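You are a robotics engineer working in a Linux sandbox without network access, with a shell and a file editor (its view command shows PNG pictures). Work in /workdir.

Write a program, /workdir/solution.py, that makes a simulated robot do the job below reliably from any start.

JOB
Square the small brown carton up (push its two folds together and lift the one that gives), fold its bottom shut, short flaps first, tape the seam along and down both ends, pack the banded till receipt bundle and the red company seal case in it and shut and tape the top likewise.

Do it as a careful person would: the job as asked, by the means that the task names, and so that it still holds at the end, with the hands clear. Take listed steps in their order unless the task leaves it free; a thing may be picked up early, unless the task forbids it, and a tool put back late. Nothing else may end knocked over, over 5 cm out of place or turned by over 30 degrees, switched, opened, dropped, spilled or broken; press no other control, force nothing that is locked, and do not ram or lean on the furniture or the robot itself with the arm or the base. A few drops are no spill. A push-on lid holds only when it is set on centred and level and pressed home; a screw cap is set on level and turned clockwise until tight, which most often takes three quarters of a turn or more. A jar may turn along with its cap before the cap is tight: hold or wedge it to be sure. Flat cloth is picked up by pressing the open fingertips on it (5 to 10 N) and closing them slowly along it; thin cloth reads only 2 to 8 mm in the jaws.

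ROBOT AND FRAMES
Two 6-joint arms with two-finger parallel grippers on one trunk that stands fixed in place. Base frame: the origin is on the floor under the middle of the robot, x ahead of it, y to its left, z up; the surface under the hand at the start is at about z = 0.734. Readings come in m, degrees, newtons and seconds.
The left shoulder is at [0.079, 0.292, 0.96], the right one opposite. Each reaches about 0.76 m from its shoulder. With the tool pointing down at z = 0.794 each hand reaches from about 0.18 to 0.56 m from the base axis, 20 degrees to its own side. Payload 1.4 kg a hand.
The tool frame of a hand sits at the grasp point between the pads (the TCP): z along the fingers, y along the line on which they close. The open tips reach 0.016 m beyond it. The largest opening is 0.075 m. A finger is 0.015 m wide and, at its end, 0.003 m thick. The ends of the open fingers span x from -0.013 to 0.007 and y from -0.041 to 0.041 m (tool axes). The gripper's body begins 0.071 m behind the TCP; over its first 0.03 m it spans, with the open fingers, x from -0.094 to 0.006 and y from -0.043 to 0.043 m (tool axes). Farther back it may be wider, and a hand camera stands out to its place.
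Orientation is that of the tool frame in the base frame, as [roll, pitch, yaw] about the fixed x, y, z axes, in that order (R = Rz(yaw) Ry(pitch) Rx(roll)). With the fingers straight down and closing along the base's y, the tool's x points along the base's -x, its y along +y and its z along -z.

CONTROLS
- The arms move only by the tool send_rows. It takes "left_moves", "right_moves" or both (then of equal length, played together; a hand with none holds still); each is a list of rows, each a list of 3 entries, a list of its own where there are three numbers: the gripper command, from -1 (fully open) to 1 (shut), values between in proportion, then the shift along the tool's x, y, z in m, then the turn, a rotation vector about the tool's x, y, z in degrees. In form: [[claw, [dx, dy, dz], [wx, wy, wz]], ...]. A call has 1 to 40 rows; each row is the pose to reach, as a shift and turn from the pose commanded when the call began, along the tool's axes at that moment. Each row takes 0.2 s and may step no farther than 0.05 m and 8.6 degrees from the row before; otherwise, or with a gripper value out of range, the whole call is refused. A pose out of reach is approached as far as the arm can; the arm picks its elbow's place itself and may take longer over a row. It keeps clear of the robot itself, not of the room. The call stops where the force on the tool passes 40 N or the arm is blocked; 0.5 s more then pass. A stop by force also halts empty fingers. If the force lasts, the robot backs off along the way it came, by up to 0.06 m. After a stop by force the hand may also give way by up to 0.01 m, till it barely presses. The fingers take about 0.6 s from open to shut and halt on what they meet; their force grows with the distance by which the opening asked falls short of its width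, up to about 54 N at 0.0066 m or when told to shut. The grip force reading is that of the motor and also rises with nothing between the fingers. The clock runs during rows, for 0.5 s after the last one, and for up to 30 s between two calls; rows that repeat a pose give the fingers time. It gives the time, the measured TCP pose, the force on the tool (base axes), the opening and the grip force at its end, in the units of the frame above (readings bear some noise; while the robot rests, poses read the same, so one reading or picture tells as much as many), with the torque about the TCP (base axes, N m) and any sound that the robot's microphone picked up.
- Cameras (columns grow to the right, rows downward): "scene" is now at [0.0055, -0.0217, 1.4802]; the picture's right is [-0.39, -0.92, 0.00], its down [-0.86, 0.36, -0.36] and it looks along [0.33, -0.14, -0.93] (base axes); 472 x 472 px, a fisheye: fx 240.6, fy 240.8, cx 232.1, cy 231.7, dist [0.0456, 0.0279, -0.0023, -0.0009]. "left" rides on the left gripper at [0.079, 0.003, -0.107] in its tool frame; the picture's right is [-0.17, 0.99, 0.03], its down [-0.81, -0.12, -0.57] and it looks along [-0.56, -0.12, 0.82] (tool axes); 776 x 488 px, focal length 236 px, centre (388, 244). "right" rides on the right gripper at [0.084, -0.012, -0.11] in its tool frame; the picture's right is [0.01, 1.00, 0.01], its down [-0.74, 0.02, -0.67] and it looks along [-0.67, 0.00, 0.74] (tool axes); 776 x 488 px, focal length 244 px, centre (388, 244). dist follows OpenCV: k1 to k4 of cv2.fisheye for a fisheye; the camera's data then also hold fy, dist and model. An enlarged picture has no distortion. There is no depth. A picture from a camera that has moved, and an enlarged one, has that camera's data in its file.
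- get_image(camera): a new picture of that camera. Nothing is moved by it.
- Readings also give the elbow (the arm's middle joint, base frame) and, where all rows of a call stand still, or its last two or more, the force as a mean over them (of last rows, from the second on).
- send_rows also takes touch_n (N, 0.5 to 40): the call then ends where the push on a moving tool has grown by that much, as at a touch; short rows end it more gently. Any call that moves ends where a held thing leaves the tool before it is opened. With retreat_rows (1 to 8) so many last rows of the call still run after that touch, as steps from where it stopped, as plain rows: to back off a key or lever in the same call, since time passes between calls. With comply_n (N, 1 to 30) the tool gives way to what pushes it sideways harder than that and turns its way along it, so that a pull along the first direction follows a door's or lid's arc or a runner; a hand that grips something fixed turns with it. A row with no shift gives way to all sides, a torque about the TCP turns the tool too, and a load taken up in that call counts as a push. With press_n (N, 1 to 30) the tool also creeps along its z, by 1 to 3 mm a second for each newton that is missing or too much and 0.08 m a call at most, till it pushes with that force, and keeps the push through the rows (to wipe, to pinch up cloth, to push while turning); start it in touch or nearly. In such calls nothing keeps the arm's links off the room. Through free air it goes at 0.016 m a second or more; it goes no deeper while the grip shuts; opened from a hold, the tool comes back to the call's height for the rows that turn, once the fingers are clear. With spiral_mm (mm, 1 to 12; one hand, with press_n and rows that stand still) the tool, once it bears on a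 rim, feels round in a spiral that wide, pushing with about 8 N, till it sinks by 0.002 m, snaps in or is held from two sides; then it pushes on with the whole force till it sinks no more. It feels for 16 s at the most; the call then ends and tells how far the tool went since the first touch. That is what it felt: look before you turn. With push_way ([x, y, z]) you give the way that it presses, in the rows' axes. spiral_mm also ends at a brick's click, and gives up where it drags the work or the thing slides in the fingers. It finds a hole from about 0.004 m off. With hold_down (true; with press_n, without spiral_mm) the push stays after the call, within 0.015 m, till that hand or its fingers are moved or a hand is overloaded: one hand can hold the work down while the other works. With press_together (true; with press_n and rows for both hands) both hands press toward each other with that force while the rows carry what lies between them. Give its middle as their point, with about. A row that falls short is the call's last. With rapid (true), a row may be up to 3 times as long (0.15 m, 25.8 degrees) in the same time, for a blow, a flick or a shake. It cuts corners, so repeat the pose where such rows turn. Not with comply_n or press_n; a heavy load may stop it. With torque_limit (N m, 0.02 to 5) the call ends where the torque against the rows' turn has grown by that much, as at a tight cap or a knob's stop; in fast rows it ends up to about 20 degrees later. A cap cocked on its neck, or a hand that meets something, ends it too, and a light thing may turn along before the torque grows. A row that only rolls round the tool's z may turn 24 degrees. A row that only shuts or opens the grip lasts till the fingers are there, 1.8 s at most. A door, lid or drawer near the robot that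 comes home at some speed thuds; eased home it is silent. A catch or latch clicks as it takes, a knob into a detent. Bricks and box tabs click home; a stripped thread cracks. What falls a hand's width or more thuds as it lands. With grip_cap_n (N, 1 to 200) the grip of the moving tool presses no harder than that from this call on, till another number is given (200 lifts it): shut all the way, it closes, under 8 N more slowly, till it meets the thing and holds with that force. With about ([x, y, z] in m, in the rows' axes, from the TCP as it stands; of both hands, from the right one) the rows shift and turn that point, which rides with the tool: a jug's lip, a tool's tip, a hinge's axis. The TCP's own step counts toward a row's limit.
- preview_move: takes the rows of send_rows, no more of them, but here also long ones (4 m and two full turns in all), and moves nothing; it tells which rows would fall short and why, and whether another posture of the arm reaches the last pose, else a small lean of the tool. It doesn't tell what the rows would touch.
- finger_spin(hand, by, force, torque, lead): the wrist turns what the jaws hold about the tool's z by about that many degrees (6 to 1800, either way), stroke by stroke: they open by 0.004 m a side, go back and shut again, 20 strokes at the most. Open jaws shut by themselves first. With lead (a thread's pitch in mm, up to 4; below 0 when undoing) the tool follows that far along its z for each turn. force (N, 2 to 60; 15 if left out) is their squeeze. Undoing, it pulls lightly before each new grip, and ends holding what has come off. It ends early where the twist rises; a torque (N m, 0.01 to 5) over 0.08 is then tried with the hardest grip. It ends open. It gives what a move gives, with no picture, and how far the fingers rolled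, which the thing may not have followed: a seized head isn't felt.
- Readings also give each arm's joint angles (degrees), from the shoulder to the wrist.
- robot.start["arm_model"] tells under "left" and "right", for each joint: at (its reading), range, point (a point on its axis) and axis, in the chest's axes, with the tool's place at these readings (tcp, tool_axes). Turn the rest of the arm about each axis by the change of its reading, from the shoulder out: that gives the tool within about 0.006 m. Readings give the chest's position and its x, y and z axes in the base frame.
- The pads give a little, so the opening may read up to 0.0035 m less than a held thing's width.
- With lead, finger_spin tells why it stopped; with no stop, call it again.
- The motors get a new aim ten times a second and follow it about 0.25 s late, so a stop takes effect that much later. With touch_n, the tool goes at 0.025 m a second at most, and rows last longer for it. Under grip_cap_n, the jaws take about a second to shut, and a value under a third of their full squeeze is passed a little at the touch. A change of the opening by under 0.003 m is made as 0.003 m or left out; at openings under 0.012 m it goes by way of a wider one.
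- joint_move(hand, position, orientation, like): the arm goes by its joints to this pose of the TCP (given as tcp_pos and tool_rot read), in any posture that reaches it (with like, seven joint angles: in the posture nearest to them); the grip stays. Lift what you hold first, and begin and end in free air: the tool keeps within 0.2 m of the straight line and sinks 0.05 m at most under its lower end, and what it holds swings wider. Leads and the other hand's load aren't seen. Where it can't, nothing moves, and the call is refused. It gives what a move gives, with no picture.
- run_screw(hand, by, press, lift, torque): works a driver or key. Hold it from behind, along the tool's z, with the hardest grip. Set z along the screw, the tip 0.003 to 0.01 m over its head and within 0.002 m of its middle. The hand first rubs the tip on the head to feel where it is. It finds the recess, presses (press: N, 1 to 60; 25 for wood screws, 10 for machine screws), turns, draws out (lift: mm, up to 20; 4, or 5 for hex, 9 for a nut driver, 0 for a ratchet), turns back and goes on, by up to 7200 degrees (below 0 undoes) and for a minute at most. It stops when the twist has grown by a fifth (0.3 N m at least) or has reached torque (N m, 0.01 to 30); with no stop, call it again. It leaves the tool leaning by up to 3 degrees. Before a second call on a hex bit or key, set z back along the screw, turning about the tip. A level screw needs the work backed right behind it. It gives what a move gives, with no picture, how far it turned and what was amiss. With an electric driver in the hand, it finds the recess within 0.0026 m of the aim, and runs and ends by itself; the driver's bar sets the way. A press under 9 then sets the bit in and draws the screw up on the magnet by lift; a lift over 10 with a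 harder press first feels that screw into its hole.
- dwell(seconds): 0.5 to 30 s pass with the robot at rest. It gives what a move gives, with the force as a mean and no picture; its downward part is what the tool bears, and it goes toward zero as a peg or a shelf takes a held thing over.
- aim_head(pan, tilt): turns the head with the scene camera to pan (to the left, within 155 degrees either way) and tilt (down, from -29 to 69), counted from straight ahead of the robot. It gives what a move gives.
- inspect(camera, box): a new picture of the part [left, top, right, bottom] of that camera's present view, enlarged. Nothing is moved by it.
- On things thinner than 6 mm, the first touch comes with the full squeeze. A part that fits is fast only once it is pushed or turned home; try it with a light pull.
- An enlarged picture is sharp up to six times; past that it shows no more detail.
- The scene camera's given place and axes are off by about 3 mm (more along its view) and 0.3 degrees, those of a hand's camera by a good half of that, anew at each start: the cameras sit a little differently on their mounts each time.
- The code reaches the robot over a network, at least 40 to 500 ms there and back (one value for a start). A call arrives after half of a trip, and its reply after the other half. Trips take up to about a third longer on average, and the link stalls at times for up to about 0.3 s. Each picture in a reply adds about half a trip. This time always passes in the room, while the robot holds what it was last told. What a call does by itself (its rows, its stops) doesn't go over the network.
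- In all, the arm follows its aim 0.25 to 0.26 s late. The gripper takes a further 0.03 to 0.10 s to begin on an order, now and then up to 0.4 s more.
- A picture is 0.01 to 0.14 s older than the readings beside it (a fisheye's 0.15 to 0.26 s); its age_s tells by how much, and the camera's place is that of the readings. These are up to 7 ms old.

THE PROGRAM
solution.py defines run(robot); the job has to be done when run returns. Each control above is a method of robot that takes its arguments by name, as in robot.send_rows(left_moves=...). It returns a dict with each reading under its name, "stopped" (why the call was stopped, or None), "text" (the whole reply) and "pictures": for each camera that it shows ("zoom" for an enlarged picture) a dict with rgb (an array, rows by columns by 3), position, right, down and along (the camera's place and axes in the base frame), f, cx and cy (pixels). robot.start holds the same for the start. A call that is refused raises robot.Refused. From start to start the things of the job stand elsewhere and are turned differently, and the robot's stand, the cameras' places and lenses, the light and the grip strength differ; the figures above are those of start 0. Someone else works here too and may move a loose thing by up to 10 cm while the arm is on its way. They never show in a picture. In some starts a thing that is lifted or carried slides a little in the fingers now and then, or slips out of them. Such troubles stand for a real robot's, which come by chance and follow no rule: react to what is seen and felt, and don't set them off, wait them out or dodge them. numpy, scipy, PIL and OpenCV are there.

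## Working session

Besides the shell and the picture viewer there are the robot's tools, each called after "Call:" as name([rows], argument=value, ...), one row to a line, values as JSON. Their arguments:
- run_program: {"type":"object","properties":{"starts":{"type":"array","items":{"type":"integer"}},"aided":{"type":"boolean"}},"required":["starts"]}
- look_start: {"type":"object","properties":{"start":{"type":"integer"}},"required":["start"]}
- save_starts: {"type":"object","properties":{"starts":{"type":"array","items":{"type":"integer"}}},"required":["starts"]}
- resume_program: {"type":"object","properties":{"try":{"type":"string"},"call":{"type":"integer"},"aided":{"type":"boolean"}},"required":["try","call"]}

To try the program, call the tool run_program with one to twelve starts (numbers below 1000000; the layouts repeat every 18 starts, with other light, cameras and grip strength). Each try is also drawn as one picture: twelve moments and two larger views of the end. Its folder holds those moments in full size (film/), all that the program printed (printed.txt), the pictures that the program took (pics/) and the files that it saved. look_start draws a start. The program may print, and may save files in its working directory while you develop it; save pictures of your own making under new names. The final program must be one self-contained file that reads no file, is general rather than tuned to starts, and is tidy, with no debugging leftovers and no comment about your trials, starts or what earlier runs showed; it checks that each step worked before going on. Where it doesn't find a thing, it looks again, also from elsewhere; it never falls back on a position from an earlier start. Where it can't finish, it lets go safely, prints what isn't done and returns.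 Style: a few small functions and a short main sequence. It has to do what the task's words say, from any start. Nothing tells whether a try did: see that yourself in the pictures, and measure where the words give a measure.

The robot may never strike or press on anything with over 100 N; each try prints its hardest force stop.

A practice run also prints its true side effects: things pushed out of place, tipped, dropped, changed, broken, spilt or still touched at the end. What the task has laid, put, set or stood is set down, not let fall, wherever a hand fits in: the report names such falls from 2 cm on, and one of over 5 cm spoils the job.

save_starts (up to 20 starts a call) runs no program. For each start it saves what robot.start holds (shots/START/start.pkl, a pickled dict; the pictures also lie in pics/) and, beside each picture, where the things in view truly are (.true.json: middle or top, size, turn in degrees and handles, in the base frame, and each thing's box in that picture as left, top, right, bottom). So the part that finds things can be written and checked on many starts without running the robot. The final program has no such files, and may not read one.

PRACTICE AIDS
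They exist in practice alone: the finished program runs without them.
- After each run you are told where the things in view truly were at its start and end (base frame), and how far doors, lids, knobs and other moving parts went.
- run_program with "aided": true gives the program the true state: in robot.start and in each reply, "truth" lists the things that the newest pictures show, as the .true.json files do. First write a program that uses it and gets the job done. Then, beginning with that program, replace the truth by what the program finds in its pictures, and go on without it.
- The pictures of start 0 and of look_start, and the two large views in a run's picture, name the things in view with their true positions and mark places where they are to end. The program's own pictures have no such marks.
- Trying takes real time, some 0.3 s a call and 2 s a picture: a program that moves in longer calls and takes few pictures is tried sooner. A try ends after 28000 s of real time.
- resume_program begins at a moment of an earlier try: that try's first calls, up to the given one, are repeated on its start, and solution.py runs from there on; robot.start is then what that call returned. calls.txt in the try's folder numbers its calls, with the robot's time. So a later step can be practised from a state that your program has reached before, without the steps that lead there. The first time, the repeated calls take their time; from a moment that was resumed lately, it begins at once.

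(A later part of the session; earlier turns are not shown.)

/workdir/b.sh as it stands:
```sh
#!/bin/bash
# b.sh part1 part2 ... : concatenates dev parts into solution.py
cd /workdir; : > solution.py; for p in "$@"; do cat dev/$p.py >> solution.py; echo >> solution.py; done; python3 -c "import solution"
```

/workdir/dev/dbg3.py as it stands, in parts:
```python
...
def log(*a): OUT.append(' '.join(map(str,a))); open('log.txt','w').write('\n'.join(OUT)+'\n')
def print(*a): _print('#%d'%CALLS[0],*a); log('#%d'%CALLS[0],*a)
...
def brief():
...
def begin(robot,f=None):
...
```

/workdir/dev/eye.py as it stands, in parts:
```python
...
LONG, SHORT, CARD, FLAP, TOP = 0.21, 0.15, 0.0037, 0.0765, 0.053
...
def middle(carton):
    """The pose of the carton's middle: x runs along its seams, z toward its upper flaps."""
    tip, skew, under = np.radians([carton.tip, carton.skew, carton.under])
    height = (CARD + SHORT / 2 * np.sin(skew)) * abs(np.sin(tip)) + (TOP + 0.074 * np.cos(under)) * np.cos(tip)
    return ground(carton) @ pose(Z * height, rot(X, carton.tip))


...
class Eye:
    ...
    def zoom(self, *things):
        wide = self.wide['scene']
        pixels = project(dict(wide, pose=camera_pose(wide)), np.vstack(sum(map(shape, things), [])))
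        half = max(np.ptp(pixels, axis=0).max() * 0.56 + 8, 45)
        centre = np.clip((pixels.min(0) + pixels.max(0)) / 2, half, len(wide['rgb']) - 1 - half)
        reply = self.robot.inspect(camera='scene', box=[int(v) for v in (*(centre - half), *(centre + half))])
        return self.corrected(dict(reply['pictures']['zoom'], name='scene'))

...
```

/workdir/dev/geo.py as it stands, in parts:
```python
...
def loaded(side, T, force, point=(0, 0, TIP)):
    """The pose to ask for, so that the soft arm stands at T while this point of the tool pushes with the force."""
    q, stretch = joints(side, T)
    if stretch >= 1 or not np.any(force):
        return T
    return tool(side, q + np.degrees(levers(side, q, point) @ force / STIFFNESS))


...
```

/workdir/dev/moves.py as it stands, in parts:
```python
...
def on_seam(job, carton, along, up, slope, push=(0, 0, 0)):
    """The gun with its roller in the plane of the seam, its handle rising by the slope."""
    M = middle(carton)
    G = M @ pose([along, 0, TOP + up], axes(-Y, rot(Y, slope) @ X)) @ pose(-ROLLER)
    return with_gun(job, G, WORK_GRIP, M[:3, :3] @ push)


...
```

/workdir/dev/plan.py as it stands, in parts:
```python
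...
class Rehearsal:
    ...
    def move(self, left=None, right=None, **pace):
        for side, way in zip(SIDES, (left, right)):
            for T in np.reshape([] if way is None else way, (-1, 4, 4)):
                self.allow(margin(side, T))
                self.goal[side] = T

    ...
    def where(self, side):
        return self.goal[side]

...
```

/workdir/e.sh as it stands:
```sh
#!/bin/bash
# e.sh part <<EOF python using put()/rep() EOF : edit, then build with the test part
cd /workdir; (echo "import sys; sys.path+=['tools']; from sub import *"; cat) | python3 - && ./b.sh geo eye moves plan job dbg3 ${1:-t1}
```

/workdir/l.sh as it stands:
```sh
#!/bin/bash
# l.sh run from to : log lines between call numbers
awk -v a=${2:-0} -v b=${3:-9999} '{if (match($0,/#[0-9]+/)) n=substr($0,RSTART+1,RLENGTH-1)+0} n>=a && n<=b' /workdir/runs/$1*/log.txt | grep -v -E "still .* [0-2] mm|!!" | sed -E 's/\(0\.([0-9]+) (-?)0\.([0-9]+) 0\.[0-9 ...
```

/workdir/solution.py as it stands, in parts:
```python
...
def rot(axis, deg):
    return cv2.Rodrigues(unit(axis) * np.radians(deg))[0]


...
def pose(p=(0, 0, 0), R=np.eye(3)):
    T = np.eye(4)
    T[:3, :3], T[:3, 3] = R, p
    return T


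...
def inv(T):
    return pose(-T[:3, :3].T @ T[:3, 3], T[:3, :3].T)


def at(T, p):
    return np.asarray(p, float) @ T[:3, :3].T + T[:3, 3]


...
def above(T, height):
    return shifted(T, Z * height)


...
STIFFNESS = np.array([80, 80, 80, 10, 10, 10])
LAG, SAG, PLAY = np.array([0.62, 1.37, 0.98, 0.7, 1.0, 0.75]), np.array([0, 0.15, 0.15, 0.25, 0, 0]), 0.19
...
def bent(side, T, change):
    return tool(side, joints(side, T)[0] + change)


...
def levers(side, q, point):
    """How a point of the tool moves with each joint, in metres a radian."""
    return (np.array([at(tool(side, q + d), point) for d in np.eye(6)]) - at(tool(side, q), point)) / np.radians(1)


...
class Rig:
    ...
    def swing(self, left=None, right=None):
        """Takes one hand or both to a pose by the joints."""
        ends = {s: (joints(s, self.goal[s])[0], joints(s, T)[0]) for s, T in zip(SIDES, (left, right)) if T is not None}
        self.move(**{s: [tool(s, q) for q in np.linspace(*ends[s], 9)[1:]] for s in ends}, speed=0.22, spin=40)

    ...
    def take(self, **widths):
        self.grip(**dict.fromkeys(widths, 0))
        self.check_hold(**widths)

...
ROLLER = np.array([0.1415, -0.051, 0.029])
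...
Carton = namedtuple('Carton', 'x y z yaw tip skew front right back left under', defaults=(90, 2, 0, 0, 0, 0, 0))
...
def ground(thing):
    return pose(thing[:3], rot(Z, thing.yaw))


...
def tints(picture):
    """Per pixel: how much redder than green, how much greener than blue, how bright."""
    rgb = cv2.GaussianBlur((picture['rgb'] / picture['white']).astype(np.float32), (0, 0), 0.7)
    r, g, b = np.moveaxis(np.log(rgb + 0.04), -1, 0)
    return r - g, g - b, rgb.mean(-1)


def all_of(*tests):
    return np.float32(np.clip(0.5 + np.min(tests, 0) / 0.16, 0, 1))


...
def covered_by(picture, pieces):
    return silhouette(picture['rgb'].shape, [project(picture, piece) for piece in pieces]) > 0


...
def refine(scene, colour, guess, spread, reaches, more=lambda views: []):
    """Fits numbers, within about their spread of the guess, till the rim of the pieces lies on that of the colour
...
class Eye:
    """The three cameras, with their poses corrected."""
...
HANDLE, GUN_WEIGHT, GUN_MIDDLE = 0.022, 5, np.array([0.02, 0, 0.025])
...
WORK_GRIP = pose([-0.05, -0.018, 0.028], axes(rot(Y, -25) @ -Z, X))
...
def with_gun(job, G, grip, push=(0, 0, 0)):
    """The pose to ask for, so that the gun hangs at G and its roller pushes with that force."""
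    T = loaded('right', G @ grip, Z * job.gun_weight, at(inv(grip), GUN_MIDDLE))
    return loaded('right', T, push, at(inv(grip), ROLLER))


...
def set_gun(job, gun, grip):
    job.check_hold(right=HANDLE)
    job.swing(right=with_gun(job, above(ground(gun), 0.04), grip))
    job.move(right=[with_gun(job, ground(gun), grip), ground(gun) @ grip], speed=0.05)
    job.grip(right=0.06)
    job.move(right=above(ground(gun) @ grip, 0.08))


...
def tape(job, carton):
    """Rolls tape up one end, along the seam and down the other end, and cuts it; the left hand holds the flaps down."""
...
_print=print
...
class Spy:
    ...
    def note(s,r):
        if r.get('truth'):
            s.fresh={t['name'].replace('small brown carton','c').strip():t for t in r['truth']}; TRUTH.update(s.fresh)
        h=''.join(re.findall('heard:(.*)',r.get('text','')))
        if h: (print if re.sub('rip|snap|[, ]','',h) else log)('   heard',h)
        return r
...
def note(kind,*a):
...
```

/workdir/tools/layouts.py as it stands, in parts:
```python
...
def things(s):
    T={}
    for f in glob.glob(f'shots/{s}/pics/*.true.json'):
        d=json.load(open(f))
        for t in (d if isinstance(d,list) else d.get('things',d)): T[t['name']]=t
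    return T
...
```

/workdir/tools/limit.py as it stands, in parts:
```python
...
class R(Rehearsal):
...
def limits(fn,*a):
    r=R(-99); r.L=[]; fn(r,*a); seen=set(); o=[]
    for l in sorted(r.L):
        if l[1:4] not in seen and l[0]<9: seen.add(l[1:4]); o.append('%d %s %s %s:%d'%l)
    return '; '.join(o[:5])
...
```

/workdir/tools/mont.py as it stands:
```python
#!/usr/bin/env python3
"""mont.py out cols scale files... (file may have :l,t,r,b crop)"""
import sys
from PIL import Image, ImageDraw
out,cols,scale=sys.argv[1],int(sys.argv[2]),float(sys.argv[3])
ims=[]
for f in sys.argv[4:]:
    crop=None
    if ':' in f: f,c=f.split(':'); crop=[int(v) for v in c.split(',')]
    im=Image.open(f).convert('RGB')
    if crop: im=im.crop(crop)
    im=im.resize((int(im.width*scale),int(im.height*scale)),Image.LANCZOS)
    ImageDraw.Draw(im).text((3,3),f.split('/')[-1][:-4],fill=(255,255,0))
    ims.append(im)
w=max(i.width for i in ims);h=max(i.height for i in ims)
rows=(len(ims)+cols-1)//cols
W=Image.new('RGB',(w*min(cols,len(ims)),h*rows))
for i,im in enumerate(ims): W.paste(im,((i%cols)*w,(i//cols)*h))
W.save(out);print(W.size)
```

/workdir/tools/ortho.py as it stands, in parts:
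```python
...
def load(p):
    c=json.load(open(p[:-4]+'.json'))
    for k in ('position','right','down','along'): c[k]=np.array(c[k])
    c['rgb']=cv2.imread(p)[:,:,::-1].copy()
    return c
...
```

```bash
cd /workdir && cp -r dev dev_084; grep -h "square " runs/084_start*/log.txt | sed -E 's/ +/ /g'; ./l.sh 084_start1 262 300; echo; ./l.sh 084_start3 255 330 | grep -v heard; echo; ./l.sh 084_start12 | grep -E "lane|===" | cut -c1-60 | tail -22
```

```text
 square 13 [-192. -12. -2.] [164. -9. 49.] span 360 lag 39
 square 15 [-191. -12. -2.] [162. -11. 50.] span 357 lag 43
 square 17 [-190. -12. -2.] [159. -13. 50.] span 353 lag 48
 square 19 [-190. -13. -2.] [158. -13. 51.] span 352 lag 54
 square 13 [-192. -6. -3.] [165. -10. 51.] span 361 lag 37
 square 15 [-191. -6. -3.] [162. -11. 50.] span 358 lag 42
 square 17 [-191. -6. -3.] [159. -13. 51.] span 354 lag 45
 square 19 [-190. -6. -3.] [158. -13. 51.] span 352 lag 52
 square 13 [-191. -7. -2.] [167. -6. 60.] span 362 lag 31
 square 15 [-190. -7. -2.] [166. -7. 60.] span 361 lag 37
 square 17 [-190. -7. -2.] [158. -9. 64.] span 354 lag 34
 square 19 [-189. -7. -2.] [155. -9. 69.] span 351 lag 36
 square 13 [-190. -8. -2.] [166. -7. 51.] span 360 lag 34
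 square 15 [-190. -8. -2.] [162. -10. 51.] span 356 lag 37
 square 17 [-189. -8. -2.] [162. -11. 51.] span 355 lag 42
 square 19 [-189. -9. -2.] [161. -12. 52.] span 353 lag 48
 square 21 [-188. -9. -2.] [160. -12. 52.] span 352 lag 54
 square 13 [-192. -9. -5.] [164. -9. 48.] span 360 lag 41
 square 15 [-192. -9. -5.] [160. -10. 49.] span 355 lag 44
 square 17 [-191. -9. -5.] [159. -11. 49.] span 354 lag 52
 square 19 [-191. -9. -5.] [158. -11. 49.] span 353 lag 58
 square 21 [-190. -9. -5.] [158. -11. 49.] span 352 lag 65
 #265 see 0.66 (620 160 99 0.115 0.052 0.041) | ([0.623, 0.161, 0.751], 99.0, 0)
 #266 see 0.95 (434 -133 -46 0 90 0 1 -10 -3 90) | 
 #268 still 0.25 35 mm 12
 #270 still 0.74 3 mm 1
#273 pack: the left hand does not hold what it should
 #280 see 0.94 (434 -133 -46 0 90 1 1 -10 -4 90) | 
 lane 0.02
 #284 see 0.58 (635 086 99 0.116 0.051 0.041) | ([0.638, 0.087, 0.751], 99.0, 0)
 #287 see 0.59 (635 086 99 0.116 0.052 0.041) | ([0.638, 0.087, 0.751], 99.0, 0)
 #292 see 0.58 (635 086 99 0.116 0.052 0.041) | ([0.638, 0.087, 0.751], 99.0, 0)
 #297 see 0.50 (810 -080 180 0.116 0.052 0.041) | ([0.638, 0.087, 0.751], 99.0, 0)
#297 TROUBLE in 9 pack_goods the bundle is not to be seen as it should be
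 #265 see 0.93 (455 316 58 0.118 0.051 0.041) | ([0.459, 0.316, 0.761], 58.0, 0)
 #266 see 0.80 (422 -125 -46 0 90 1 -0 -10 -3 90) | 
 #278 see 0.81 (422 -125 -46 0 90 1 -0 -10 -3 90) | 
 lane 0.36
 #282 see 0.92 (360 336 81 0.092 0.033 0.028) | ([0.366, 0.337, 0.755], 81.0, 0)
 #283 see 0.81 (422 -125 -46 0 90 1 -0 -10 -3 90) | 
 #295 see 0.82 (422 -125 -46 0 90 1 -0 -10 -3 90) | 
 lane 0.62
=== #296 t=656 10 fold_short_flaps
 #297 see 0.82 (422 -125 -46 0 90 1 -0 -10 -3 90) | 

 #258 see 0.95 (442 -127 -46 0 90 1 1 -10 -1 90) | 
=== #258 t=658 9 pack_goods
 #264 see 0.61 (530 178 130 0.122 0.053 0.042) | ([0.528, 0.183, 0.747], 130.0, 0)
 #265 see 0.96 (442 -128 -46 0 90 1 1 -10 -3 90) | 
 #277 see 0.97 (436 -124 -46 0 90 -0 1 -10 -3 90) | 
 lane 0.33
 #281 see 0.98 (620 195 126 0.090 0.030 0.026) | ([0.618, 0.2, 0.74], -54.0, 0)
 #282 see 0.96 (436 -124 -46 0 90 -0 1 -10 -3 90) | 
 #294 see 0.96 (436 -125 -47 0 90 0 1 -11 -3 90) | 
 lane 0.37
=== #295 t=732 10 fold_short_flaps
 #296 see 0.96 (436 -125 -47 0 90 -0 1 -11 -3 90) | 
 #305 see 0.94 (445 -132 -49 0 90 -0 1 -11 20 90) | 
 #314 see 0.94 (447 -129 -50 0 90 -1 18 -10 20 90) | 
 tips [-93. -21. 13.] [ 76. -26. 33.] aim [-95. -22. 14.] lead [ 2. -1. -1.] [-6. -6. -1.]
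#327 fold: the flaps have not gone all the way

=== #106 t=221 2 stand
=== #117 t=247 3 make_true
=== #128 t=277 4 fold_short_flaps
=== #161 t=347 5 fold_long_flaps
=== #194 t=422 6 tape_seam
 lane [0.75 0.71 0.71 0.75 0.78 0.78 0.82 0.84 0.84 0.82 0.8
 lane [0.5 0.45 0.4 ]
=== #240 t=544 7 turn_over
=== #248 t=568 8 stand
=== #259 t=593 9 pack_goods
 lane 0.36
 lane 0.62
=== #296 t=656 10 fold_short_flaps
=== #329 t=727 11 fold_long_flaps
=== #362 t=801 12 tape_seam
 lane [-0.03 -0.01 0.83 -0.39 0.03 0.01 0.03 0.05 0.01 -0.01
 lane [0.86 0.77 0.82 0.69 0.7 0.67 0.74 0.74 0.78 0.78 0.79
 lane [-0.08 -0.02 0.46]
 lane [0.87 0.81 0.76 0.7 0.68 0.69 0.73 0.75 0.76 0.79 0.78
 lane [0.3 0.25 0.37]
=== #496 t=1160 13 return_gun
=== #510 t=1184 14 END
```

```bash
cd /workdir && ./l.sh 084_start12 362 500 | sed -E 's/[A-Z]+F=[-0-9]+ //g' | cut -c1-150 | tr '\n' '|' | sed 's/| heard//g; s/|/\n/g'; ls runs/084_start12/pics | grep png | tail -26 | tr '\n' ' '; cat tools/rollf.py | head -20
```

```text
=== #362 t=801 12 tape_seam
 #363 see 0.81 (420 -590 40) 
 ([0.427, -0.593, 0.765], 39.0, 0)
 #364 see 0.85 (424 -133 -45 0 90 42 88 29 90 90) 
 
 weight 4.6 r e[ -9 -3 -23] F[ 1 -4 -7]
 weight 5.2 r e[ -9 0 -27] F[-1 0 -9]
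 #377 hand 0.62 (429 -133 -45 0 90 43 88 13 90 90) [4. 4. 0.] l e[0 1 2] F[1 0 4] RW=87 [ 0.43 -0.134 0.789] y-45.0
 #379 hand 0.56 (424 -132 -45 0 90 43 87 29 90 90) [-0. 0. 0.] l e[ 47 -55 64] F[-2 2 17] RW=87 [ 0.43 -0.134 0.789] y-45.0
 #403 see 0.84 (417 -142 -41 0 90 53 90 89 90 90) 
 BTF=53
 lane [-0.03 -0.01 0.83 -0.39 0.03 0.01 0.03 0.05 0.01 -0.01 0.8 0.84 -0.54 -0.52 -0.5 -0.32 0.01 0.02 0.01 0.01 0.01 0.02 0.02]
 #405 see 0.80 (424 -587 39) 
 ([0.431, -0.589, 0.765], 39.0, 0)
 #406 see 0.83 (417 -141 -41 0 90 50 89 88 90 90) 
 BTF=53
 weight 5.3 r e[-13 -2 -27] F[ 0 0 -9]
 weight 5.6 r e[-12 -2 -28] F[-1 0 -9]
 #419 hand 0.71 (420 -142 -40 0 90 52 89 92 90 90) [2. 2. 0.] l e[0 0 2] F[1 0 3] RW=87 [ 0.423 -0.143 0.789] y-41.0
 #421 hand 0.50 (417 -142 -41 0 90 51 89 88 90 90) [ 0. -0. 0.] l e[ 41 -55 64] F[-2 3 18] RW=87 [ 0.423 -0.143 0.789] y-41.0 rip, rip rip, rip, rip, rip, rip, rip rip, rip, rip rip rip snap
 #445 see 0.89 (416 -141 -41 0 90 80 90 86 90 90) 
 
 lane [0.86 0.77 0.82 0.69 0.7 0.67 0.74 0.74 0.78 0.78 0.79 0.82 0.82 0.84 0.86 0.89 0.88 0.89 0.89 0.91 0.91 0.93 0.93]
 lane [-0.08 -0.02 0.46]
 #451 see 0.80 (424 -587 40) 
 ([0.431, -0.589, 0.765], 39.0, 0)
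 #452 see 0.88 (416 -141 -41 0 90 78 90 85 90 90) 
 
 weight 5.5 r e[-12 -3 -28] F[-1 0 -8]
 weight 5.8 r e[-12 -3 -29] F[ -1 0 -10]
 #465 hand 0.69 (419 -141 -41 0 90 86 90 89 90 90) [3. 2. 0.] l e[0 1 0] F[0 1 4] RW=87 [ 0.423 -0.143 0.789] y-41.0
 #467 hand 0.48 (417 -141 -41 0 90 79 89 86 90 90) [1. 0. 0.] l e[ 35 -49 64] F[ 0 0 20] RW=87 [ 0.423 -0.143 0.789] y-41.0 rip, rip rip snap, rip, rip, rip, rip, rip rip, rip rip rip, rip snap
 #491 see 0.89 (416 -141 -41 0 90 78 90 83 90 90) 
 
 lane [0.87 0.81 0.76 0.7 0.68 0.69 0.73 0.75 0.76 0.79 0.78 0.79 0.84 0.85 0.85 0.88 0.89 0.88 0.91 0.9 0.9 0.91 0.95]
 lane [0.3 0.25 0.37]
=== #496 t=1160 13 return_gun
 #497 see 0.83 (421 -589 40) 
 ([0.427, -0.591, 0.765], 40.0, 0)
 weight 5.4 r e[-11 2 -19] F[-1 0 -9]
 weight 6.1 r e[-11 4 -22] F[-1 1 -9]
422_zoom.png 425_left.png 427_zoom.png 452_zoom.png 453_zoom.png 454_zoom.png 455_zoom.png 458_zoom.png 466_zoom.png 469_left.png 471_zoom.png 497_zoom.png 498_zoom.png 501_right.png 503_zoom.png 504_zoom.png 506_zoom.png 514_zoom.png 517_left.png 519_zoom.png 545_zoom.png 546_zoom.png 549_right.png 551_zoom.png 553_zoom.png 564_zoom.png import sys; sys.path[:0]=['/workdir','/workdir/tools']
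from solution import *
from solution import _print
J=pickle.load(open(glob.glob('runs/%s*/J.pkl'%sys.argv[1])[0],'rb')); W=float(sys.argv[4]); R=rot(Z,float(sys.argv[5]) if len(sys.argv)>5 else -46)
for n,s,b,c,r,lead,st,F,op,goal,wh in J:
    if s=='right' and int(sys.argv[2])<=n<=int(sys.argv[3]):
        L=levers(s,r,at(inv(WORK_GRIP),ROLLER))@R; tau=STIFFNESS*np.radians(c+SAG-r)-levers(s,r,at(inv(WORK_GRIP),GUN_MIDDLE))@(Z*W)
        fr=STIFFNESS*np.radians(LAG); mv=np.clip((r-b)/.3,-1,1); tau2=tau-fr*mv; w=1/(fr*(1-.7*abs(mv)))
        f=np.linalg.lstsq(L*w[:,None],tau2*w,rcond=None)[0]
        _print(n,'q',r.round(),'d',(r-b).round(1),'F',f.round(1),'res',((tau2-L@f)/fr).round(1))
C=L.T@np.diag(1/STIFFNESS)@L*1000; _print(C.round(1)); _print(L.round(2))
```

```bash
cd /workdir && P=runs/084_start12/pics; tools/mont.py /tmp/m.png 3 0.8 $P/422_zoom.png $P/427_zoom.png $P/453_zoom.png $P/498_zoom.png $P/501_right.png $P/549_right.png; cat > tools/roller.py <<'E'
import sys; sys.path[:0]=['/workdir','/workdir/tools']
from solution import *
from solution import _print
# roller.py run from to x y ztop yaw weight
J=pickle.load(open(glob.glob('runs/%s*/J.pkl'%sys.argv[1])[0],'rb')); x,y,z,yaw,W=map(float,sys.argv[4:9]); R=rot(Z,yaw); M=inv(pose([x,y,z],R))
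for n,s,b,c,r,lead,st,F,op,goal,wh in J:
    if s=='right' and int(sys.argv[2])<=n<=int(sys.argv[3]):
        L=levers(s,r,at(inv(WORK_GRIP),ROLLER))@R; tau=STIFFNESS*np.radians(c+SAG-r)-levers(s,r,at(inv(WORK_GRIP),GUN_MIDDLE))@(Z*W)
        fr=STIFFNESS*np.radians(LAG); mv=np.clip((r-b)/.3,-1,1); tau2=tau-fr*mv; w=1/(fr*(1-.7*abs(mv)))
        f=np.linalg.lstsq(L*w[:,None],tau2*w,rcond=None)[0]; G=M@wh@inv(WORK_GRIP)
        _print(n,(at(G,ROLLER)*1000).round().astype(int),'slope %.0f'%np.degrees(np.arctan2(-G[2,0],G[0,0])),'F',f.round().astype(int),'op%.1f'%(op*1e3),end=' | ' if n%2 else '\n')
E
python3 tools/roller.py 084_start12 380 396 .424 -.133 .842 -45 5.2; echo; python3 tools/roller.py 084_start12 422 438 .417 -.142 .842 -41 5.6; echo; ./l.sh 084_start12 194 236 | grep -E "weight|see"
```

```text
(1860, 780)
380 [153   8  39] slope 74 F [ 0 -4  3] op21.6
381 [127   4 -53] slope 91 F [ 0  0 -1] op21.6 | 382 [122   5 -14] slope 91 F [-5 -2  1] op21.6
383 [106   4  21] slope 89 F [ 0  3 -4] op21.6 | 384 [58 -6  6] slope 88 F [-1  0 -5] op21.6
387 [-52   0   7] slope 53 F [ 1  2 -9] op21.6 | 388 [-92  -6   9] slope 41 F [ 0  0 -6] op21.6
389 [-118    2   -7] slope 32 F [ 4  3 -6] op21.6 | 390 [-115   -3   -8] slope 31 F [ 6  3 -1] op21.6
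391 [-118    1  -24] slope 32 F [0 0 0] op21.6 | 392 [-118    3  -50] slope 40 F [ 5  0 -5] op21.6
393 [-120    9  -47] slope 60 F [ 3  1 -3] op21.6 | 394 [-143    8  -45] slope 61 F [ 0  0 -2] op21.6
395 [156   4  35] slope 74 F [ 0 -1  0] op21.6 | 
422 [155  12  42] slope 73 F [ 0 -3  0] op21.6
423 [128   7 -52] slope 91 F [ 0 -1 -1] op21.6 | 424 [122   8 -11] slope 91 F [-5 -2  0] op21.6
425 [109   8  23] slope 89 F [ 0  2 -4] op21.6 | 426 [61 -3 10] slope 88 F [-1  0 -5] op21.6
429 [-54   5  11] slope 53 F [  2   2 -10] op21.6 | 430 [-92  -4  11] slope 40 F [ 0  0 -6] op21.6
431 [-120    2   -5] slope 32 F [ 6  4 -8] op21.6 | 432 [-118   -2   -7] slope 32 F [ 8  4 -1] op21.6
433 [-121    1  -24] slope 32 F [ 1  2 -1] op21.6 | 434 [-120    8  -47] slope 41 F [ 5  0 -5] op21.6
435 [-121   15  -43] slope 60 F [ 2 -2  0] op21.6 | 436 [-145   12  -42] slope 61 F [ 1  1 -3] op21.6
437 [157   8  36] slope 73 F [-1 -1 -1] op21.6 | 
 #195 see 0.81 (418 -590 39) | ([0.424, -0.592, 0.765], 39.0, 0)
 #196 see 0.73 (426 -135 -50 0 86 43 87 42 85 0) | FBF=44
 weight 4.8 r e[ -9 -1 -25] F[-1 0 -8]
 weight 5.1 r e[-10 -3 -26] F[-1 1 -8]
 #235 see 0.76 (426 -136 -50 0 86 89 88 88 90 0) | FBF=90
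```

View /tmp/m.png

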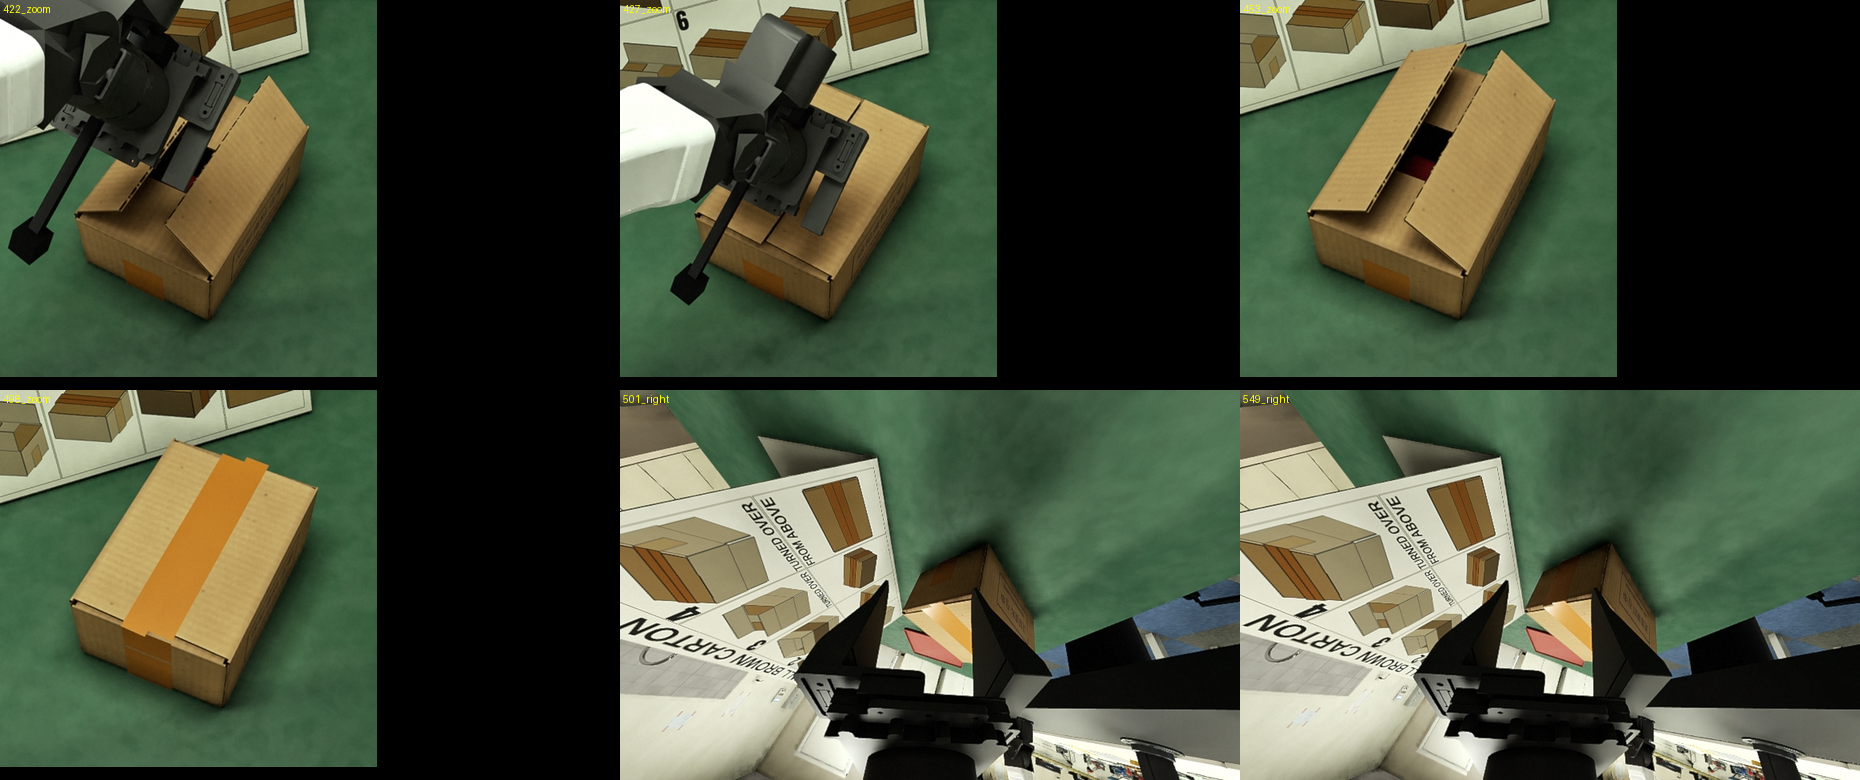

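```bash
cd /workdir && cat dev/t_tape.py; python3 - <<'E'
import pickle
from solution import *
from solution import _print
_print(pickle.load(open('runs/084_start12/P.pkl','rb'))['truth']['red tape gun'])
J=pickle.load(open('runs/084_start12/J.pkl','rb'))
for a,b,yaw in ((212,222,-50),(381,393,-45),(423,435,-41),(469,475,-41)):
    _print(a,[(n,*np.degrees((rot(Z,-yaw)@(wh@inv(WORK_GRIP))[:3,2])[[0,2]]).round().astype(int).tolist()) for n,s,_,c,r,lead,st,F,op,goal,wh in J if s=='right' and a<=n<=b])
E
python3 tools/roller.py 084_start12 213 228 .426 -.135 .916 -50 5.1;echo;  python3 tools/roller.py 084_start12 469 476 .417 -.141 .842 -41 5.8
```

```text
def watch(job,label='',sides=SIDES):
    job.eye.zoom(job.carton); M=inv(middle(job.carton)); T=job.robot.fresh
    G=M@job.where('right')@inv(WORK_GRIP)
    log('  #%d'%CALLS[0],'roller',((at(G,ROLLER)-Z*TOP)*1000).round(),'%.0f'%np.degrees(np.arctan2(-G[2,0],G[0,0])),'Fr',(M[:3,:3]@job.last['right_force']).round(),'tip',((at(M@job.where('left'),Z*TIP)-Z*TOP)*1000).round(),'Fl',(M[:3,:3]@job.last['left_force']).round(),re.sub(r'\w+=(90|87|89) ','',brief()))
def run(robot):
    job=begin(robot,'068_start8/S178.pkl'); job.see_gun(); c=job.see_carton(); lift_gun(job,job.gun,WORK_GRIP); watching(job,1,.09); tape(job,c)
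{'name': 'red tape gun', 'centre': [0.381, -0.451, 0.765], 'size': [0.307, 0.125, 0.058], 'yaw': 17.0, 'tilt': 0, 'foot_top_z': [0.736, 0.794], 'handles': [[0.296, -0.495, 0.765]]}
212 [(212, 1, -2), (213, 0, -1), (214, 1, -1), (215, 1, -1), (216, 0, 1), (219, 0, 0), (220, 0, 1), (221, 0, -1), (222, -1, 0)]
381 [(381, 0, -1), (382, 0, -1), (383, 0, -1), (384, -1, 1), (387, -1, 0), (388, -1, 1), (389, -1, -1), (390, -1, 0), (391, -1, 0), (392, -1, -2), (393, 0, -2)]
423 [(423, 0, -1), (424, 1, -1), (425, 1, -1), (426, 0, 0), (429, -1, -1), (430, -1, 0), (431, -1, -2), (432, -1, -1), (433, 0, -1), (434, 0, -2), (435, 0, -3)]
469 [(469, 0, -1), (470, 1, -1), (471, 1, -1), (472, 0, 1), (475, -1, -1)]
213 [130   5 -51] slope 90 F [ 0  0 -2] op21.6 | 214 [124   7 -13] slope 91 F [-5 -2  1] op21.6
215 [106   6  26] slope 89 F [ 0  3 -4] op21.6 | 216 [58 -8  5] slope 89 F [ 0  0 -5] op21.6
219 [-53  -1   7] slope 53 F [ 1  2 -8] op21.6 | 220 [-93  -6   8] slope 41 F [ 0  0 -5] op21.6
221 [-118   -1   -5] slope 32 F [ 4  3 -6] op21.6 | 222 [-113   -6   -6] slope 31 F [4 2 1] op21.6
223 [-118   -3  -24] slope 32 F [3 4 0] op21.6 | 224 [-115    3  -47] slope 40 F [ 4 -1 -4] op21.6
225 [-118    9  -46] slope 60 F [ 2 -2  0] op21.6 | 226 [-141    3  -51] slope 60 F [ 0  0 -2] op21.6
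227 [155   6  33] slope 74 F [-1 -1  0] op21.6 | 
469 [129   7 -50] slope 90 F [ 0 -1 -1] op21.6 | 470 [123   8 -11] slope 91 F [-5 -1 -1] op21.6
471 [108   6  25] slope 89 F [ 0  2 -4] op21.6 | 472 [58 -7  6] slope 89 F [-1  0 -5] op21.6
475 [-54   1   8] slope 53 F [  2   3 -10] op21.6 | 476 [-93  -6   9] slope 40 F [ 0  0 -6] op21.6
```

```bash
cd /workdir && cat > dev/t2.py <<'E'
def show(job,label):
    job.eye.zoom(job.carton,job.carton._replace(z=job.carton.z+.15,x=job.carton.x+.08,y=job.carton.y-.08)); M=inv(middle(job.carton)); T=job.robot.fresh
    G=M@job.where('right')@inv(WORK_GRIP); g=T.get('red tape gun')
    log('  #%d'%CALLS[0],label,'roller',((at(G,ROLLER)-Z*TOP)*1000).round(),'mid',(at(G,Z*.029)*1000).round(),g and ((at(M,g['centre'])*1000).round(),g.get('yaw'),g.get('tilt'),(at(M,g['handles'][0])*1000).round()),re.sub(r'\w+=(90|87|89) ','',brief()))
def run(robot):
    job=begin(robot,'084_start12/S362.pkl'); CALLS[0]=380; job.gun_weight=5.2; job.jaws['right']=0
    c=job.carton=job.carton._replace(x=.424,y=-.132,yaw=-45)
    job.move(left=loaded('left',job.where('left'),-16*Z),speed=.05)
    def roll(*stations, push=(0, 0, 0), speed=0.03): job.move(right=[on_seam(job, c, *s, push) for s in stations], speed=speed)
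    roll((0.145, -0.058, 92), (0.119, -0.058, 92), speed=0.06); show(job,0)
    for f in (4.5,4.5,5.5,6.5):
        roll((0.119, -0.058, 92), (0.119, -0.016, 92), push=-f * X); show(job,f)
        roll((0.125, -0.016, 92), (0.125, -0.058, 92),speed=.06)
E
./b.sh geo eye moves plan job dbg3 t2
```

```text
(no output)
```

Call:
resume_program(try="084_start12", call=380, aided=true)

```text
start 12: the program ran to its end; ended at 873 s after 18 calls; force stops 0; side effects: returns back top is still touched; returns front top is still touched; returns gun is still touched; picture: runs/085_start12/film.png
truly, at the start (base frame, m): small brown carton middle [0.396, 0.0, 0.738], turned -90.0 degrees; banded till receipt bundle middle [0.459, 0.316, 0.761], turned 58.0 degrees; small brown carton inside top [0.352, 0.0, 0.815], turned -90.0 degrees; red company seal case middle [0.366, 0.337, 0.755], turned 81.0 degrees; red tape gun middle [0.381, -0.451, 0.765], turned 17.0 degrees; small brown carton right wall middle [0.397, -0.18, 0.741], turned to 2.0 degrees (shut 90.0, open 0.0); small brown carton right bottom flap middle [0.312, -0.18, 0.741], turned to -0.0 degrees (shut 90.0, open 0.0); small brown carton right top flap middle [0.482, -0.18, 0.741], turned to -0.0 degrees (shut 90.0, open 0.0); small brown carton back wall middle [0.397, -0.15, 0.747], turned to 178.0 degrees (shut 90.0, open 0.0); small brown carton back bottom flap middle [0.308, -0.15, 0.747], turned to 0.0 degrees (shut 90.0, open 0.0); small brown carton back top flap middle [0.486, -0.149, 0.747], turned to 0.0 degrees (shut 90.0, open 0.0); outgoing goods tray middle [0.437, 0.282, 0.742], turned 104.0 degrees
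truly, at the end (base frame, m): small brown carton middle [0.483, -0.077, 0.789], turned -45.0 degrees; banded till receipt bundle middle [0.424, -0.135, 0.76], turned 48.0 degrees; small brown carton inside top [0.428, -0.131, 0.744], turned -45.0 degrees; red company seal case middle [0.421, -0.134, 0.795], turned 47.0 degrees; small brown carton left top flap middle [0.383, -0.084, 0.835], turned to 90.0 degrees (shut 90.0, open 0.0); small brown carton front top flap middle [0.455, -0.104, 0.84], turned to 89.0 degrees (shut 90.0, open 0.0); red tape gun middle [0.563, -0.249, 0.938], turned 52.0 degrees; small brown carton back top flap middle [0.405, -0.163, 0.839], turned to 90.3 degrees (shut 90.0, open 0.0); small brown carton left wall middle [0.355, -0.058, 0.789], turned to 87.4 degrees (shut 90.0, open 0.0); small brown carton left bottom flap middle [0.383, -0.084, 0.742], turned to 89.7 degrees (shut 90.0, open 0.0); small brown carton back wall middle [0.378, -0.19, 0.789], turned to 92.6 degrees (shut 90.0, open 0.0); small brown carton right top flap middle [0.477, -0.183, 0.835], turned to 90.0 degrees (shut 90.0, open 0.0); small brown carton front bottom flap middle [0.455, -0.104, 0.738], turned to 90.0 degrees (shut 90.0, open 0.0); small brown carton back bottom flap middle [0.405, -0.163, 0.738], turned to 90.0 degrees (shut 90.0, open 0.0); small brown carton right wall middle [0.505, -0.21, 0.789], turned to 87.4 degrees (shut 90.0, open 0.0); carton leaflet middle [0.705, -0.124, 0.869], turned -84.0 degrees
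truly, parts that move: small brown carton right wall turns from 90 (shut) to 0 (open) degrees: 2 at the start, 2 to 129.7 on the way, 87.4 at the end; small brown carton right bottom flap turns from 90 (shut) to 0 (open) degrees: -0 at the start, -0 to 163.2 on the way, 89.7 at the end; small brown carton right top flap turns from 90 (shut) to 0 (open) degrees: -0 at the start, -0 to 164.4 on the way, 90 at the end; small brown carton back wall turns from 90 (shut) to 0 (open) degrees: 178 at the start, 50.3 to 178 on the way, 92.6 at the end; small brown carton back bottom flap turns from 90 (shut) to 0 (open) degrees: 0 at the start, -11.1 to 90.3 on the way, 90 at the end; small brown carton back top flap turns from 90 (shut) to 0 (open) degrees: 0 at the start, -1.4 to 90.3 on the way, 90.3 at the end; small brown carton left top flap turns from 90 (shut) to 0 (open) degrees: 0 at the start, -4.2 to 162.8 on the way, 90 at the end; small brown carton left wall turns from 90 (shut) to 0 (open) degrees: 2 at the start, 2 to 129.7 on the way, 87.4 at the end
```

```bash
cd /workdir && cat runs/085*/log.txt | sed -E 's/array//g; s/ +/ /g'
```

```text
 #383 0 roller [127. 3. -54.] mid [180. 2. 140.] (([177., 15., 147.]), 50.0, 97, ([161., 4., 240.])) FTF=88 [ 0.43 -0.134 0.789] y-45.0 t90
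 #385 4.5 roller [123. 4. -13.] mid [177. 3. 181.] (([177., 14., 187.]), 48.0, 97, ([161., 4., 280.])) FTF=88 [ 0.43 -0.134 0.789] y-45.0 t90
 #388 4.5 roller [123. 6. -12.] mid [177. 4. 181.] (([178., 16., 188.]), 50.0, 97, ([161., 4., 281.])) [ 0.43 -0.134 0.789] y-45.0 t90
 #391 5.5 roller [121. 6. -11.] mid [176. 3. 182.] (([177., 16., 189.]), 48.0, 98, ([160., 3., 281.])) [ 0.43 -0.134 0.789] y-45.0 t90
 #394 6.5 roller [120. 6. -10.] mid [176. 3. 183.] (([177., 16., 190.]), 49.0, 97, ([160., 3., 283.])) [ 0.43 -0.134 0.789] y-45.0 t90
```

```bash
cd /workdir; ls runs/085_start12/film | tail -4; python3 - <<'E'
import sys; sys.path+=['tools']
from layouts import *
print({s:things(s).get('red tape gun',{}).get('size') for s in range(18)})
m=cv2.imread('runs/085_start12/film.png'); cv2.imwrite('/tmp/m.png',m[600:])
E
```

```text
08_469s.png
09_580s.png
10_806s.png
11_873s.png
{0: [0.307, 0.125, 0.058], 1: None, 2: None, 3: None, 4: [0.307, 0.125, 0.058], 5: [0.307, 0.125, 0.058], 6: None, 7: None, 8: [0.307, 0.125, 0.058], 9: None, 10: None, 11: [0.307, 0.125, 0.058], 12: [0.307, 0.125, 0.058], 13: None, 14: [0.307, 0.125, 0.058], 15: [0.307, 0.125, 0.058], 16: None, 17: [0.307, 0.125, 0.058]}
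```

View /tmp/m.png

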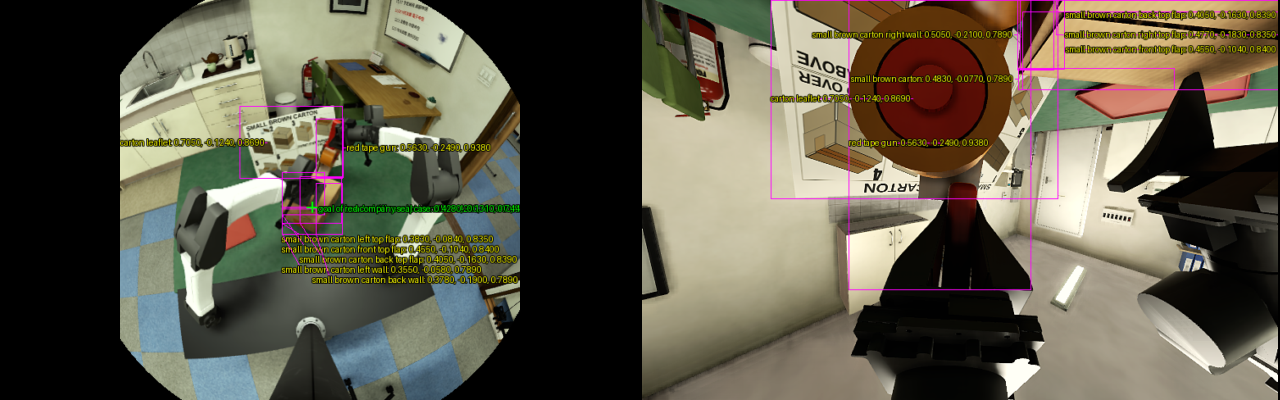

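```bash
cd /workdir && cat > dev/t2.py <<'E'
def run(robot):
    job=begin(robot,'084_start12/S362.pkl'); CALLS[0]=380; job.gun_weight=5.2; job.jaws['right']=0
    c=job.carton=job.carton._replace(x=.424,y=-.132,yaw=-45)
    job.swing(right=bent('right',job.goal['right'],[-30,0,0,0,0,0]))
    job.move(left=above(job.where('left'),.1))
    tape(job,c); job.look_at_gun(); set_gun(job,job.gun_stand,WORK_GRIP); job.move(right=ground(job.gun_stand)@WORK_GRIP); job.take(right=HANDLE); job.look_at_gun()
    job.move(right=with_gun(job,above(ground(job.gun_stand),.04),WORK_GRIP))
    for i in range(3): job.look_at_gun(); robot.dwell(seconds=5)
E
./e.sh t2 <<'E'
rep('eye','''def middle(carton):''','''def ring(radius, height):
    """Points round the axis of the gun's roll."""
    return np.array([[0.036 + radius * np.cos(a), 0.008 + radius * np.sin(a), height] for a in np.radians(range(0, 360, 15))])


def middle(carton):''','''    roll = [[0.036 + 0.054 * np.cos(a), 0.008 + 0.054 * np.sin(a), z]
            for a in np.radians(range(0, 360, 15)) for z in (0.005, 0.053)]
''','''    roll = [*ring(0.054, 0.005), *ring(0.054, 0.053)]
''','''        ring = first + cv2''','''        hull = first + cv2''','zip(ring, np.roll(ring, -1))','zip(hull, np.roll(hull, -1))',
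'''    def balance(self''','''    def true_grip(self, grip):
        """The right hand's pose on the gun, which may have sagged or slid in the fingers, as the roll's red hub shows it."""
        def held(x):
            return pose([*x[:2], 0]) @ grip @ pose(R=rot(Y, x[2]))

        def scene(x):
            return [dict(picture, pose=held(x) @ self.mount['right'])], [ring(0.037, 0.055)]

        def hub(view):
            red = tints(view)[0]
            return all_of((red - 0.7 * np.median(red[covered_by(view, [ring(0.03, 0.055)])])) / 3)

        picture = self.picture('right')
        x, share = refine(scene, hub, np.zeros(3), [0.01, 0.003, 8], (40, 25, 12, 6))
        note('grip', x, share, picture)
        return held(x * [1, 0, 1]) if share > 0.4 else grip

    def balance(self''')
rep('job',"self.eye, self.gun_weight = Eye(self), GUN_WEIGHT","self.eye, self.gun_weight, self.gun_grip = Eye(self), GUN_WEIGHT, WORK_GRIP",'''    def seen_from(self''','''    def look_at_gun(self):
        self.gun_grip = self.eye.true_grip(WORK_GRIP)

    def seen_from(self''')
rep('plan',"    gun_weight = GUN_WEIGHT","    gun_weight, gun_grip = GUN_WEIGHT, WORK_GRIP")
rep('moves',"with_gun(job, G, WORK_GRIP, M","with_gun(job, G, job.gun_grip, M","inv(WORK_GRIP), ROLLER","inv(job.gun_grip), ROLLER",'''        job.swing(right=ready)
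''','''        job.swing(right=ready)
        job.look_at_gun()
''','< 0.353','< 0.356')
rep('dbg3',"    if kind=='lane'","""    if kind=='grip':
        g=JOB[0].robot.fresh.get('red tape gun'); G=JOB[0].where('right')@inv(WORK_GRIP); d=g and at(inv(G),[g['centre'],g['handles'][0]])
        log('   grip %.1f %.1f %.1f'%tuple(a[0]*[1e3,1e3,1]),'%.2f'%a[1],g and 'true %s droop %.1f'%((d[0]*1000).round(),np.degrees((d[1]-d[0])[2]/.094)))
    if kind=='lane'""","job.gun_weight=D.get","job.gun_grip=WORK_GRIP; job.gun_weight=D.get")
E
python3 - <<'E'
import sys; sys.path+=['tools']
from limit import *
from solution import _print
for d in (-8,0,8,12):
    R.gun_grip=WORK_GRIP@pose(R=rot(Y,d))
    _print(d,(at(WORK_GRIP@inv(R.gun_grip),ROLLER)*1000).round(),[limits(tape,Carton(x,y,.73,w,0,90,under=u)) for u in (0,90) for x,y,w in ((.435,-.13,-47),(.415,-.14,-50))])
E
```

```text
-8 [139. -51.  56.] ['', '', '4 bcam r tape:935', '-1 bcam r tape:935']
0 [142. -51.  29.] ['', '', '3 bcam r tape:935', '0 bcam r tape:936']
8 [140. -51.   2.] ['', '', '6 bcam r tape:935', '5 bcam r tape:936']
12 [138. -51. -11.] ['7 stretch r tape:927', '', '', '8 bcam r tape:936']
```

Call:
resume_program(try="084_start12", call=380, aided=true)

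```text
start 12: the program ran to its end; ended at 956 s after 53 calls; force stops 0; side effects: returns gun is still touched; picture: runs/086_start12/film.png
truly, at the start (base frame, m): small brown carton middle [0.396, 0.0, 0.738], turned -90.0 degrees; banded till receipt bundle middle [0.459, 0.316, 0.761], turned 58.0 degrees; small brown carton inside top [0.352, 0.0, 0.815], turned -90.0 degrees; red company seal case middle [0.366, 0.337, 0.755], turned 81.0 degrees; red tape gun middle [0.381, -0.451, 0.765], turned 17.0 degrees; small brown carton right wall middle [0.397, -0.18, 0.741], turned to 2.0 degrees (shut 90.0, open 0.0); small brown carton right bottom flap middle [0.312, -0.18, 0.741], turned to -0.0 degrees (shut 90.0, open 0.0); small brown carton right top flap middle [0.482, -0.18, 0.741], turned to -0.0 degrees (shut 90.0, open 0.0); small brown carton back wall middle [0.397, -0.15, 0.747], turned to 178.0 degrees (shut 90.0, open 0.0); small brown carton back bottom flap middle [0.308, -0.15, 0.747], turned to 0.0 degrees (shut 90.0, open 0.0); small brown carton back top flap middle [0.486, -0.149, 0.747], turned to 0.0 degrees (shut 90.0, open 0.0); outgoing goods tray middle [0.437, 0.282, 0.742], turned 104.0 degrees
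truly, at the end (base frame, m): small brown carton middle [0.483, -0.077, 0.789], turned -45.0 degrees; red company seal case middle [0.421, -0.134, 0.795], turned 47.0 degrees; red tape gun middle [0.432, -0.592, 0.807], turned 39.0 degrees; small brown carton front top flap middle [0.456, -0.104, 0.839], turned to 90.3 degrees (shut 90.0, open 0.0); small brown carton left top flap middle [0.383, -0.084, 0.835], turned to 90.0 degrees (shut 90.0, open 0.0); small brown carton back top flap middle [0.405, -0.163, 0.839], turned to 90.2 degrees (shut 90.0, open 0.0); small brown carton right top flap middle [0.478, -0.184, 0.835], turned to 90.0 degrees (shut 90.0, open 0.0); small brown carton left wall middle [0.355, -0.058, 0.789], turned to 87.4 degrees (shut 90.0, open 0.0); small brown carton left bottom flap middle [0.383, -0.084, 0.742], turned to 89.7 degrees (shut 90.0, open 0.0); small brown carton back wall middle [0.378, -0.19, 0.789], turned to 92.6 degrees (shut 90.0, open 0.0); small brown carton right wall middle [0.505, -0.21, 0.789], turned to 87.4 degrees (shut 90.0, open 0.0); small brown carton right bottom flap middle [0.478, -0.184, 0.742], turned to 89.7 degrees (shut 90.0, open 0.0); carton leaflet middle [0.705, -0.124, 0.869], turned -84.0 degrees; outgoing goods tray middle [0.437, 0.282, 0.742], turned 104.0 degrees
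truly, parts that move: small brown carton right wall turns from 90 (shut) to 0 (open) degrees: 2 at the start, 2 to 87.4 on the way, 87.4 at the end; small brown carton right bottom flap turns from 90 (shut) to 0 (open) degrees: -0 at the start, -0 to 89.7 on the way, 89.7 at the end; small brown carton right top flap turns from 90 (shut) to 0 (open) degrees: -0 at the start, -0 to 90 on the way, 90 at the end; small brown carton back wall turns from 90 (shut) to 0 (open) degrees: 178 at the start, 92.6 to 178 on the way, 92.6 at the end; small brown carton back bottom flap turns from 90 (shut) to 0 (open) degrees: 0 at the start, 0 to 0 on the way, 0 at the end; small brown carton back top flap turns from 90 (shut) to 0 (open) degrees: 0 at the start, 0 to 90.3 on the way, 90.2 at the end; small brown carton left top flap turns from 90 (shut) to 0 (open) degrees: 90 at the start, 89.5 to 90 on the way, 90 at the end; small brown carton front top flap turns from 90 (shut) to 0 (open) degrees: 88.2 at the start, 50.4 to 90.3 on the way, 90.3 at the end
```

```bash
cd /workdir && cat runs/086*/log.txt | sed -E 's/[A-Z]+F=[-0-9]+ //g; s/ +/ /g' | tr '\n' '|' | sed 's/| heard//g; s/|/\n/g'; tools/mont.py /tmp/m.png 2 0.8 $(ls -v runs/086*/pics/*right.png | sed -n '2p;4p')
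```

```text
 #385 still 0.65 1 mm 0
 #388 hand 0.71 (0.427 -0.132 0.735 -45 0 90 51 88 51 90 90) [2. 2. 0.] l e[0 0 3] F[0 1 3] RW=87 [ 0.43 -0.134 0.789] y-45.0 t90
 #390 hand 0.48 (0.424 -0.132 0.735 -45 0 90 47 88 46 90 90) [ 1. -0. 0.] l e[ 44 -56 64] F[-2 3 18] RW=87 [ 0.43 -0.134 0.789] y-45.0 t90
 grip 3.8 -0.6 8.1 1.00 true [-6. -6. 17.] droop 6.5 rip, rip rip, rip rip, rip, rip, rip, rip, rip rip, rip, rip rip rip rip snap
 grip 3.6 -0.2 8.0 1.00 true [-6. -3. 18.] droop 6.2
 grip -3.9 0.1 -1.4 0.67 true [13. -5. 34.] droop -0.6
 grip -3.9 -0.0 -1.2 0.67 true [ 9. -5. 30.] droop -0.1
 grip -3.7 -0.1 -1.1 0.66 true [ 9. -5. 30.] droop -0.1
 grip -3.5 -0.1 -1.0 0.68 true [ 9. -5. 30.] droop 0.0
(1240, 390)
```

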